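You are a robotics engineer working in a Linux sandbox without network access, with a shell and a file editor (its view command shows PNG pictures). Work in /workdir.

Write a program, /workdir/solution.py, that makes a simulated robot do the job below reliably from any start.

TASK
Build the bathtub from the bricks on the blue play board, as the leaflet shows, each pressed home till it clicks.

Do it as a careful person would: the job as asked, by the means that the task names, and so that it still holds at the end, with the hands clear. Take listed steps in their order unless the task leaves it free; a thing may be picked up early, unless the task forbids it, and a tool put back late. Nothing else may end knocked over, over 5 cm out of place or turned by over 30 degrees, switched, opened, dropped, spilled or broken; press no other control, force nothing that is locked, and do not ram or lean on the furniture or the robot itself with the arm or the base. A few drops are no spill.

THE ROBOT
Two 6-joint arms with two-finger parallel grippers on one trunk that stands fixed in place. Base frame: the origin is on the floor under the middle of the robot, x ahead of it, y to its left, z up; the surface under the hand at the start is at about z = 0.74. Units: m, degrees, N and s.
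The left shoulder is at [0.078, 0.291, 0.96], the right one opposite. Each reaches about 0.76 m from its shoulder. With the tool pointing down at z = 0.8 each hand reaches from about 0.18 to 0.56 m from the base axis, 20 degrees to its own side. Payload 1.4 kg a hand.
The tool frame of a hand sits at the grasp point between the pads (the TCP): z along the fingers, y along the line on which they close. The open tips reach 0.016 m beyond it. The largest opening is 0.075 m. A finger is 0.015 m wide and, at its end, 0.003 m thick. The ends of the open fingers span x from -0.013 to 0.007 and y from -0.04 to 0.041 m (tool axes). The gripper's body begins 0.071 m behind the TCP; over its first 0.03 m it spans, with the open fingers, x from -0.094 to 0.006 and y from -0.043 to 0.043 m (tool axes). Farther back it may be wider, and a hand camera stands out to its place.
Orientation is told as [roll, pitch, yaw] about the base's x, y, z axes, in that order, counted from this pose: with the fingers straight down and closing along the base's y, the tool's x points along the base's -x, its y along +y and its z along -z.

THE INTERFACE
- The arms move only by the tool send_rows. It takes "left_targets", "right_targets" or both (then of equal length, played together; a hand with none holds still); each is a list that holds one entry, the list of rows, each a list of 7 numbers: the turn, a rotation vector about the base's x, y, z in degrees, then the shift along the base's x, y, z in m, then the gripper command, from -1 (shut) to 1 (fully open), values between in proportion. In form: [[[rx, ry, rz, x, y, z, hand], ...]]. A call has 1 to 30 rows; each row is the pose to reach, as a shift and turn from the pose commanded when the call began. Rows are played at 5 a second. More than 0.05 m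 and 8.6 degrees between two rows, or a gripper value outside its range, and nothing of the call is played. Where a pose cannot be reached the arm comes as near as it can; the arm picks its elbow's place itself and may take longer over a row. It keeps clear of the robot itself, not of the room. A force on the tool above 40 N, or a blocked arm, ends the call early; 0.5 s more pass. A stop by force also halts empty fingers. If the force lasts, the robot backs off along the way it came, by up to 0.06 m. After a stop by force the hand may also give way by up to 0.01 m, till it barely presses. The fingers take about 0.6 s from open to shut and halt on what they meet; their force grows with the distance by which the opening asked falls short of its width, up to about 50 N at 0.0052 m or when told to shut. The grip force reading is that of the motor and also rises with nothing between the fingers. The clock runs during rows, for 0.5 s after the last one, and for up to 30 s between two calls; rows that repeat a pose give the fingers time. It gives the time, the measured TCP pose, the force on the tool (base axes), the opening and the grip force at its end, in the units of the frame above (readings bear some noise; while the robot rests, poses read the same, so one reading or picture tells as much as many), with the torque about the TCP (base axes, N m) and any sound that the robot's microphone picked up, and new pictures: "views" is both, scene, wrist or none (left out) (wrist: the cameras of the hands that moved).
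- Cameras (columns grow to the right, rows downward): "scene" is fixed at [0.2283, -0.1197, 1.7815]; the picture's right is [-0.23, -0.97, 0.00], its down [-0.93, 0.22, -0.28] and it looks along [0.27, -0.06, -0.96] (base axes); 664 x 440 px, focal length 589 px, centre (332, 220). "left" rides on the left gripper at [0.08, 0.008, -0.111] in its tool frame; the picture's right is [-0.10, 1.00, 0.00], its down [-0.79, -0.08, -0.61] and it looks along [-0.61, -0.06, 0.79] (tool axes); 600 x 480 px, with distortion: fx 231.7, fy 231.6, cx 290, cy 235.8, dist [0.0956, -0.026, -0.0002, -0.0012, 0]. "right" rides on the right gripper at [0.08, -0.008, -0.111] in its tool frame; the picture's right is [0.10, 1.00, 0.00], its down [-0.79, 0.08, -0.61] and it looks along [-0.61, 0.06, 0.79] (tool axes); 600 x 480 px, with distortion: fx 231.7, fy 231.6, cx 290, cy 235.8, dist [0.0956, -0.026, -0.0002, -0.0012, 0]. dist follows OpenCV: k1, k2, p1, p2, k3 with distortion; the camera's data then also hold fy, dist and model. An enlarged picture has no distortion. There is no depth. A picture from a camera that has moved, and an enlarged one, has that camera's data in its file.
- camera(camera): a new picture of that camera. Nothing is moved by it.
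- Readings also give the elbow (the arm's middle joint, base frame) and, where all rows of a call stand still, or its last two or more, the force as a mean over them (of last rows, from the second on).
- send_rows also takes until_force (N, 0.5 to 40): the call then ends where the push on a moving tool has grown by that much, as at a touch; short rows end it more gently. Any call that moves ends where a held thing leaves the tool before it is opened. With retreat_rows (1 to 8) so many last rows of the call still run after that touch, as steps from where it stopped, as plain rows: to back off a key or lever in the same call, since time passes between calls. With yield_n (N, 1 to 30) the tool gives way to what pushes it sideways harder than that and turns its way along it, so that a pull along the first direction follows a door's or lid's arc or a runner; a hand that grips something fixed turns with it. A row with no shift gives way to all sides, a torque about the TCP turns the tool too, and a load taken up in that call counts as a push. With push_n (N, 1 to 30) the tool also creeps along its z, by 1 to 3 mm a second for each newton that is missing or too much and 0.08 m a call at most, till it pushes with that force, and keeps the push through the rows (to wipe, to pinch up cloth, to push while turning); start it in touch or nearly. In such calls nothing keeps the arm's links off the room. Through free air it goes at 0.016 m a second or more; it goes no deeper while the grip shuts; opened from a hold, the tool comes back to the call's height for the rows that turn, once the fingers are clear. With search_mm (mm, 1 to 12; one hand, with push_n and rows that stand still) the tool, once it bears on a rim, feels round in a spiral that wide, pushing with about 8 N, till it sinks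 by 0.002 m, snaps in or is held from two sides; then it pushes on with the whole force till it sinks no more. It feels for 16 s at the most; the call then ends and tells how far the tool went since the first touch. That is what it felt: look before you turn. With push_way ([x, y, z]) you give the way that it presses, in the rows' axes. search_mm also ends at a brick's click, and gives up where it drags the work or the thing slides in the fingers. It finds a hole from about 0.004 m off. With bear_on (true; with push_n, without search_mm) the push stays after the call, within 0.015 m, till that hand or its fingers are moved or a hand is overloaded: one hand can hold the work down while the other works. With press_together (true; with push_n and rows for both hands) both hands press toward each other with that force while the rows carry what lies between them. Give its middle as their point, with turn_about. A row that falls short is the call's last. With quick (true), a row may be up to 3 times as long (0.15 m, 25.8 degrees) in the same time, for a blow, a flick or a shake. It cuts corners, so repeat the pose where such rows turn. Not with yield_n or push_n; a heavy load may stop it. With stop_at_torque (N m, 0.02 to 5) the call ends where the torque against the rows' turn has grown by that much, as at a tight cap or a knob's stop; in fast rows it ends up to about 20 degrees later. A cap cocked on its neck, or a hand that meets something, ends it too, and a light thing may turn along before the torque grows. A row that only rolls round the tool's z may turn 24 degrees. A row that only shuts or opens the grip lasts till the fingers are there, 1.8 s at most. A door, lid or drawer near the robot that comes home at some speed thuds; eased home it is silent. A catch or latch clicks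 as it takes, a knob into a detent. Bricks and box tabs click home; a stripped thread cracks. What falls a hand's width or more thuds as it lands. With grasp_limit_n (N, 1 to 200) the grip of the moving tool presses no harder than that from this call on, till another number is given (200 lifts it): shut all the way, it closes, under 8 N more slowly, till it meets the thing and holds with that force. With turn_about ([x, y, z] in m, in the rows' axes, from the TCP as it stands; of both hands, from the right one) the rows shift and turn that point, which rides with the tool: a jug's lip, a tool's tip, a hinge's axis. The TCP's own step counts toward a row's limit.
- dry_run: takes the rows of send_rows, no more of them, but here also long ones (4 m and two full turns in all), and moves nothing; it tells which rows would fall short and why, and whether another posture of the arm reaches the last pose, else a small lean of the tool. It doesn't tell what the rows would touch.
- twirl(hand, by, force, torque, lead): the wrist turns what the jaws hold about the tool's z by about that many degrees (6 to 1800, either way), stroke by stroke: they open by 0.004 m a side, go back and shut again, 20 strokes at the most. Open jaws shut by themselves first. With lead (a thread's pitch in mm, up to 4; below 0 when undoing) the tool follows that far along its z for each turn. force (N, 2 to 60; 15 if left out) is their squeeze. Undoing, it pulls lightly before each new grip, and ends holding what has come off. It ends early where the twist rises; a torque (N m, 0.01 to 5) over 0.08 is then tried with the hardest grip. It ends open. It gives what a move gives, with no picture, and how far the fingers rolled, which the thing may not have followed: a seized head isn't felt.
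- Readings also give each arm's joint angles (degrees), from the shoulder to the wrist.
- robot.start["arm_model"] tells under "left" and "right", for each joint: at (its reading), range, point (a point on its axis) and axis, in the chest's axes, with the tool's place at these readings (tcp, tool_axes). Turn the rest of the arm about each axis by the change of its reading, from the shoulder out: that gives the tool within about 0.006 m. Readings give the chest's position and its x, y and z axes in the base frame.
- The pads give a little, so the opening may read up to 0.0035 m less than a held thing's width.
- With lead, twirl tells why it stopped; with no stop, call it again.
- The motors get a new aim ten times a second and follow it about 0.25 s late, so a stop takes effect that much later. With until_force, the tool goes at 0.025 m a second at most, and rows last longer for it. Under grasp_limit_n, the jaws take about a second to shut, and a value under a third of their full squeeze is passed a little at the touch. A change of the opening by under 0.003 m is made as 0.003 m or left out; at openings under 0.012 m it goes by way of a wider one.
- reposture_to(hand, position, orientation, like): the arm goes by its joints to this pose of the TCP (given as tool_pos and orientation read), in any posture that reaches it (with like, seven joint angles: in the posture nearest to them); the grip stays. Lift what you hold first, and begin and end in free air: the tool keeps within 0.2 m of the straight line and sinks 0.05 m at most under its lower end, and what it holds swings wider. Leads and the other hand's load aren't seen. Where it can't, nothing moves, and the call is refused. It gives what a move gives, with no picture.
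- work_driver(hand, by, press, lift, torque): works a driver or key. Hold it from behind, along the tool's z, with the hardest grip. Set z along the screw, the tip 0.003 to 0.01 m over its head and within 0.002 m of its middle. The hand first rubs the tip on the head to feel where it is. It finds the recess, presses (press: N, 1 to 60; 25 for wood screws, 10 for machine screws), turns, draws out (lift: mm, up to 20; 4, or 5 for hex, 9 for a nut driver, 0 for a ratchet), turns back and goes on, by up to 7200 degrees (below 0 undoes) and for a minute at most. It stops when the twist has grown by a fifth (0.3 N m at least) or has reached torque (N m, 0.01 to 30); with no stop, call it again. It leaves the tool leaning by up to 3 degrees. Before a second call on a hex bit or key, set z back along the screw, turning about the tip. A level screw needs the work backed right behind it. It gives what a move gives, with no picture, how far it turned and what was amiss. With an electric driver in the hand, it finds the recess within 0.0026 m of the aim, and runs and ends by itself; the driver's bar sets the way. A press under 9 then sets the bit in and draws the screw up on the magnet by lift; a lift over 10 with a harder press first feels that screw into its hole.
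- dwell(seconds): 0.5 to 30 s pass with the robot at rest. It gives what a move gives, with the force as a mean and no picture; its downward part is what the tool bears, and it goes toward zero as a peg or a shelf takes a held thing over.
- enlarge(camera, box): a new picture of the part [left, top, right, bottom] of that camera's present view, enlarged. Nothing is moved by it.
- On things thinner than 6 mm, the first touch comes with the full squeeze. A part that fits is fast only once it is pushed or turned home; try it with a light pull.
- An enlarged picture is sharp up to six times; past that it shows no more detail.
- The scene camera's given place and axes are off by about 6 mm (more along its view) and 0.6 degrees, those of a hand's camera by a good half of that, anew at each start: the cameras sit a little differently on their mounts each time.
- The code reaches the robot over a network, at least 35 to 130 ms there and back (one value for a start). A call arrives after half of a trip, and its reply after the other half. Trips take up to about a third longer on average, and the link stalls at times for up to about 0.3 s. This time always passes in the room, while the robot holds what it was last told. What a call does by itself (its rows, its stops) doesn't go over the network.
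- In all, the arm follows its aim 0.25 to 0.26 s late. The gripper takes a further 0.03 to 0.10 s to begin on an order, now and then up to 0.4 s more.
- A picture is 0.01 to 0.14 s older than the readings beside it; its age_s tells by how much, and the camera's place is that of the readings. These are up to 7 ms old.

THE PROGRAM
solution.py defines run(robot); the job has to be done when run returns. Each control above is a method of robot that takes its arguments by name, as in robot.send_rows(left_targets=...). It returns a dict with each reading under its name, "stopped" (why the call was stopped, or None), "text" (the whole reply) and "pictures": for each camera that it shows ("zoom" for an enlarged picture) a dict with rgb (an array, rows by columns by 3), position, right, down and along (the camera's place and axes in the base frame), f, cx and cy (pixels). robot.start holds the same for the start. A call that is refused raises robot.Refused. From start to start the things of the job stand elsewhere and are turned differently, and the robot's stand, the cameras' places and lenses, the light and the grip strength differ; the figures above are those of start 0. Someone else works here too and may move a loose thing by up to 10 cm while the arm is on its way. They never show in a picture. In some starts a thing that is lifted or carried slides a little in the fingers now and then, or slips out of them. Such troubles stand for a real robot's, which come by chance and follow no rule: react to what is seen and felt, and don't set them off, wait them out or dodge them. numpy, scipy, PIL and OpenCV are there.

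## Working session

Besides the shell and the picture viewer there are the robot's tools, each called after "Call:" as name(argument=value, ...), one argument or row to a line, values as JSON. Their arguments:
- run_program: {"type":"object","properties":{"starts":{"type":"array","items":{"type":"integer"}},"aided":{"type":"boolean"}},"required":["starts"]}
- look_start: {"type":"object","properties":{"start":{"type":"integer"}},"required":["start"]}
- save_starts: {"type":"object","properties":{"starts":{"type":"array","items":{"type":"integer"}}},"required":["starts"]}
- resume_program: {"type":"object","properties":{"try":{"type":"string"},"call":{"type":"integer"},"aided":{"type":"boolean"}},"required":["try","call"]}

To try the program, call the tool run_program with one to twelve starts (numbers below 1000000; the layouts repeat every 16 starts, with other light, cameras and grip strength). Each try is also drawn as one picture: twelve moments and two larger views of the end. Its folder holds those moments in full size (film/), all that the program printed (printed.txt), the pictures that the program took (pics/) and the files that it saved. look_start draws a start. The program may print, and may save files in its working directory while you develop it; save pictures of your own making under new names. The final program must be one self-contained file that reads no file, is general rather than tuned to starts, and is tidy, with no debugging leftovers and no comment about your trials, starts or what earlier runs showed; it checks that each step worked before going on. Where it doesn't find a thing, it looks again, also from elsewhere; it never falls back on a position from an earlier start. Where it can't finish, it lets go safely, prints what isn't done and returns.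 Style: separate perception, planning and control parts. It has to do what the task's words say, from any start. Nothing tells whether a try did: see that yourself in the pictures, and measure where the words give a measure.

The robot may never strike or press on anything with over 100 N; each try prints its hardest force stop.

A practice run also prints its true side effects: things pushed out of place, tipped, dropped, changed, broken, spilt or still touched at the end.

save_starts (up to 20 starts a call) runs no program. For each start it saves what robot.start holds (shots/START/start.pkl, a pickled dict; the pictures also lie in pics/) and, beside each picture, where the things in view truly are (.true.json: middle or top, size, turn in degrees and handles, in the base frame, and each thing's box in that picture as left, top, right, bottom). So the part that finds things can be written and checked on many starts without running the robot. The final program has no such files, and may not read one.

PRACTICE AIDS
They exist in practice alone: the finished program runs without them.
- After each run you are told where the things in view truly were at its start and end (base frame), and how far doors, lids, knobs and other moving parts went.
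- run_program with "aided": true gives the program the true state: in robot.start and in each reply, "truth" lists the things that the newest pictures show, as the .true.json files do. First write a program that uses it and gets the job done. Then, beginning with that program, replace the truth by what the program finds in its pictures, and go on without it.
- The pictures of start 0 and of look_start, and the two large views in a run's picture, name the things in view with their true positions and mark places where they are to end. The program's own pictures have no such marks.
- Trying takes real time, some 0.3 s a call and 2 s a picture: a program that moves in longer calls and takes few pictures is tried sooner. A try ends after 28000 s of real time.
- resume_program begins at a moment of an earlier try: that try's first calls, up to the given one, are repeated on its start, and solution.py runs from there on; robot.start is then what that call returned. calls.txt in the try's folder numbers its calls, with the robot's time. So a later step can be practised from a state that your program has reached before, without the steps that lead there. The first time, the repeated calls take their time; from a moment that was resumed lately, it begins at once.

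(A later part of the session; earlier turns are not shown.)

View /tmp/blue.jpg

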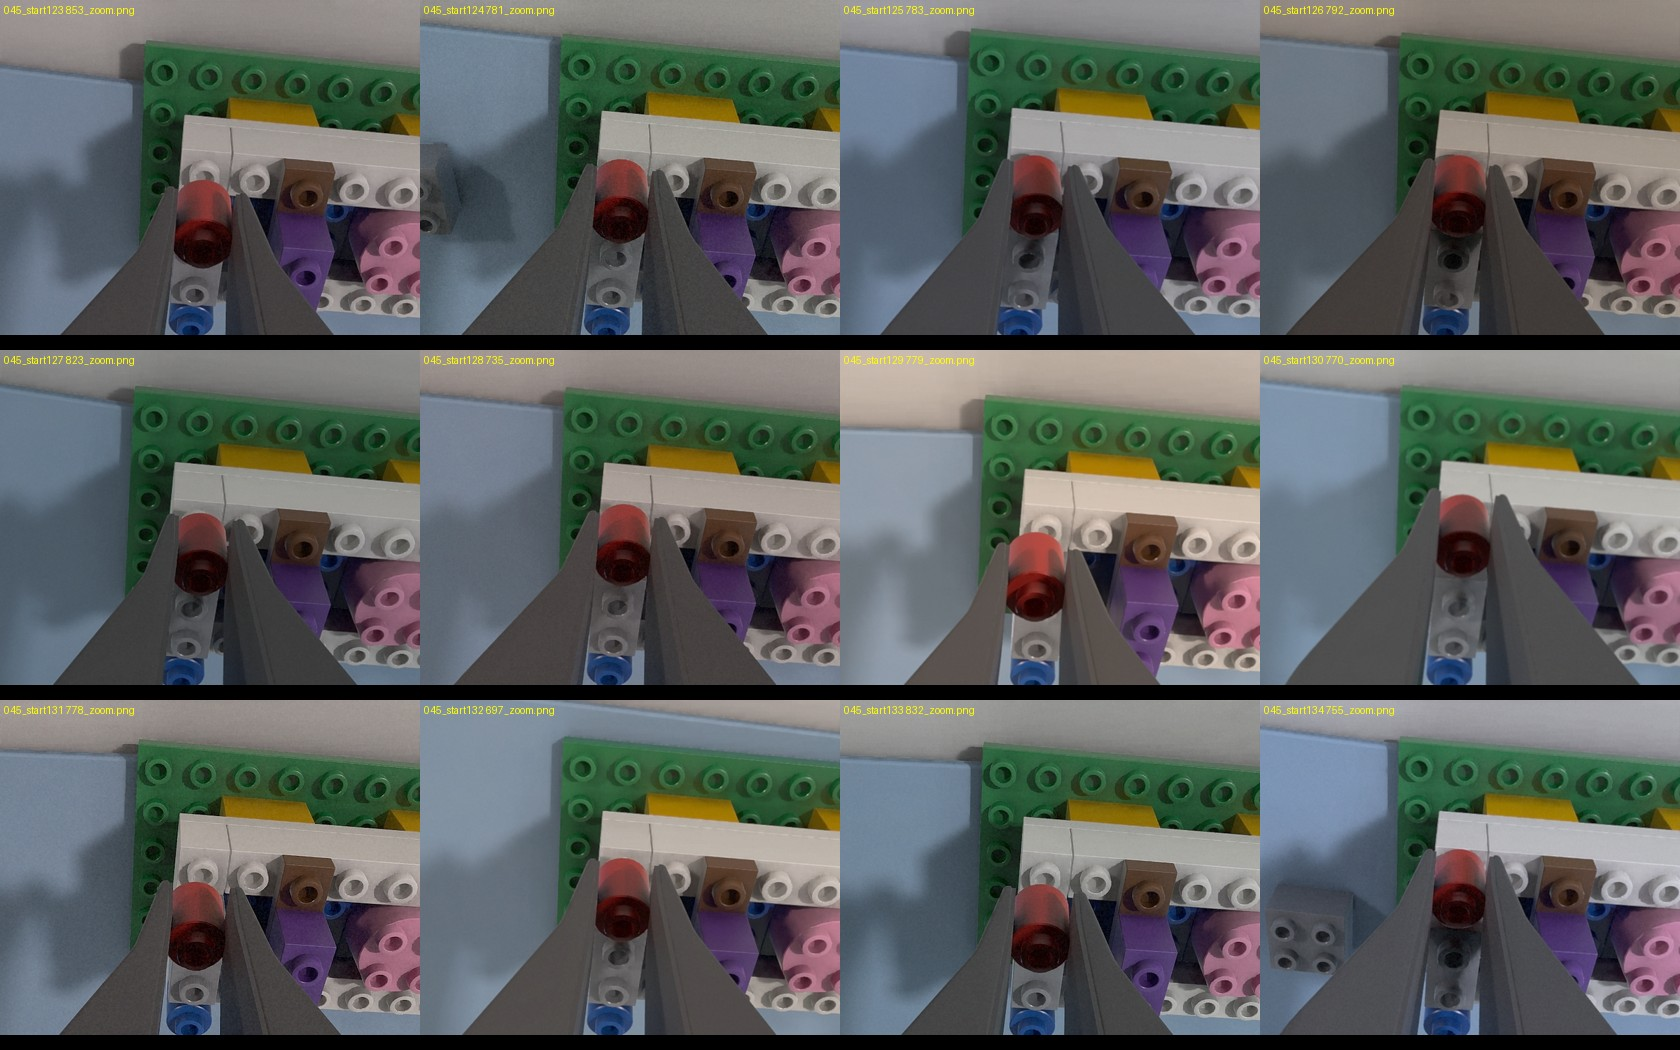

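View /workdir/runs/045_start127/film.png

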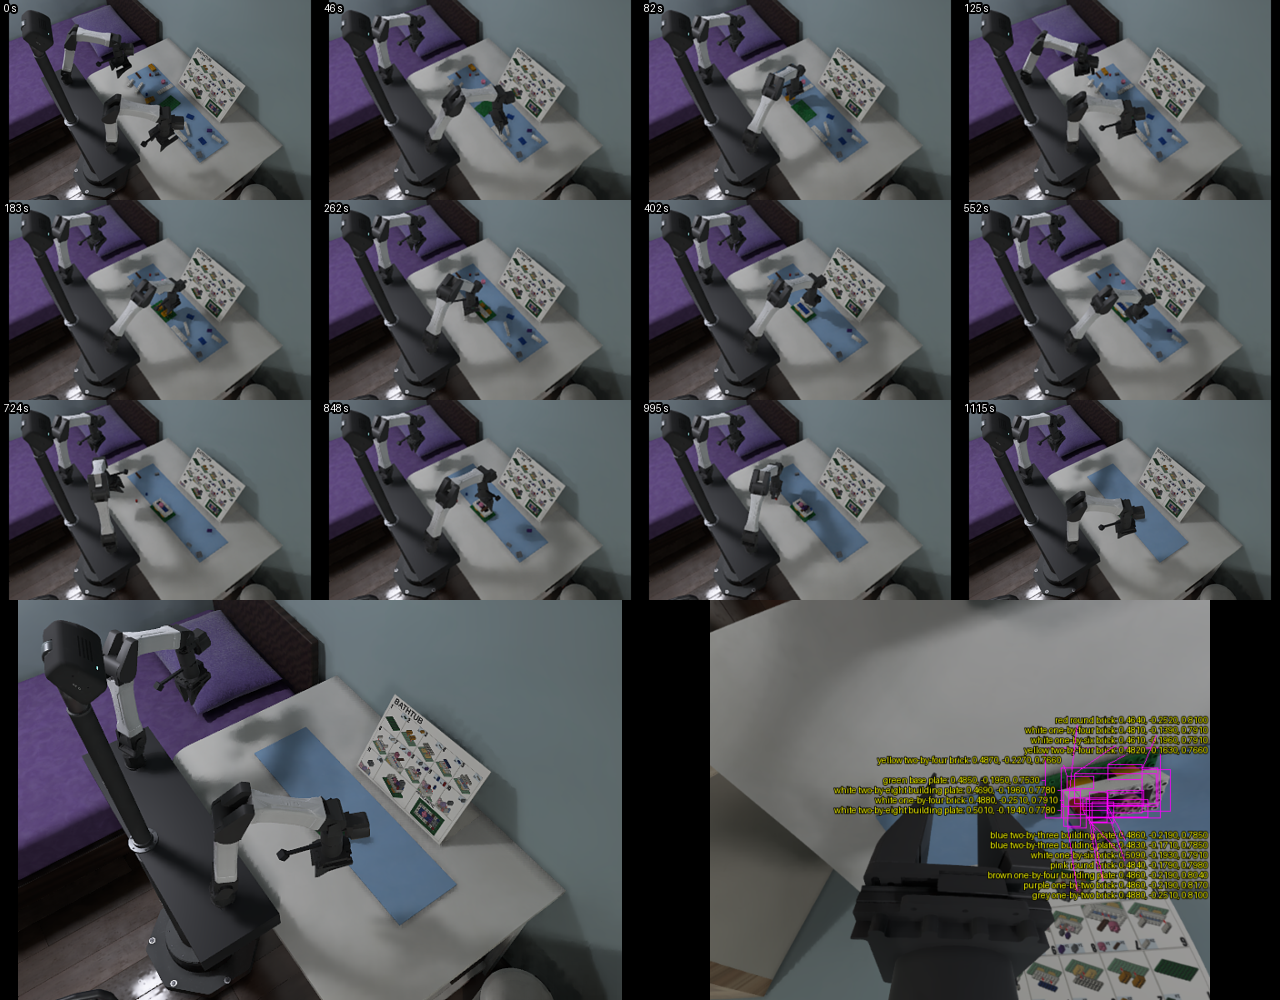

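```bash
cd /workdir; sed -n 1,20p solution.py; grep -n -i "trial\|earlier\|debug\|truth\|pickle\|open(\|imwrite\|\.save(" solution.py; grep -n "print(" solution.py; tail -45 solution.py; cmp solution.py runs/045_start134/solution.py && echo "file is the one that ran"
```

```text
"""Builds the leaflet's bathtub from the bricks on the play board.

Perception fits the edges of the known bricks to pictures of the hand cameras. Planning chooses where the base
stands and how each brick is gripped and carried. Control moves the arms by what the cameras show, presses each
brick till it is heard to click, and looks at the table again whenever a step does not work out.
"""

from collections import Counter
from copy import copy
from dataclasses import dataclass, field, replace
from functools import cache
from itertools import chain, cycle, product

import cv2
import numpy as np
from scipy.spatial.transform import Rotation

cv2.setNumThreads(1)

# =============================================================================
2655:                print(f"Looking again, because {setback}.")
2667:                print(f"While drawing back, {setback}.")
2672:            print("Not set: " + ", ".join(left))
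2674:            print(f"Not heard to click home: {self.unclicked} of the bricks on the tub.")
2676:            print("The bathtub is built; every brick has clicked home.")
2684:        print(f"Giving up, because {defeat}.")
        moves, in_doubt = 0, True
        while self.fastened < len(LEAFLET):
            built = self.scene.built
            try:
                if in_doubt:
                    self.recover()
                    in_doubt = False
                if self.fastened < self.scene.built:
                    self.fasten()
                else:
                    self.advance()
            except self.setbacks as setback:
                print(f"Looking again, because {setback}.")
                in_doubt = True
            moves = moves + 1 if self.scene.built == built else 0
            if moves >= MOVES_PER_BRICK:
                raise Defeat("no move leads on")

    def withdraw(self):
        """Empty the hand and take it away from the table."""
        for action in (self.empty_hand, self.put_down_here, lambda: self.travel(self.right, resting(self.right))):
            try:
                action()
            except self.setbacks as setback:
                print(f"While drawing back, {setback}.")

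    def report(self):
        left = [f"{step.kind} (step {step.number})" for step in LEAFLET[self.scene.built:]]
        if left:
            print("Not set: " + ", ".join(left))
        if self.unclicked > 0:
            print(f"Not heard to click home: {self.unclicked} of the bricks on the tub.")
        elif not left:
            print("The bathtub is built; every brick has clicked home.")


def run(robot):
    builder = Builder(robot)
    try:
        builder.build()
    except Defeat as defeat:
        print(f"Giving up, because {defeat}.")
    finally:
        builder.withdraw()
        builder.report()
file is the one that ran
```

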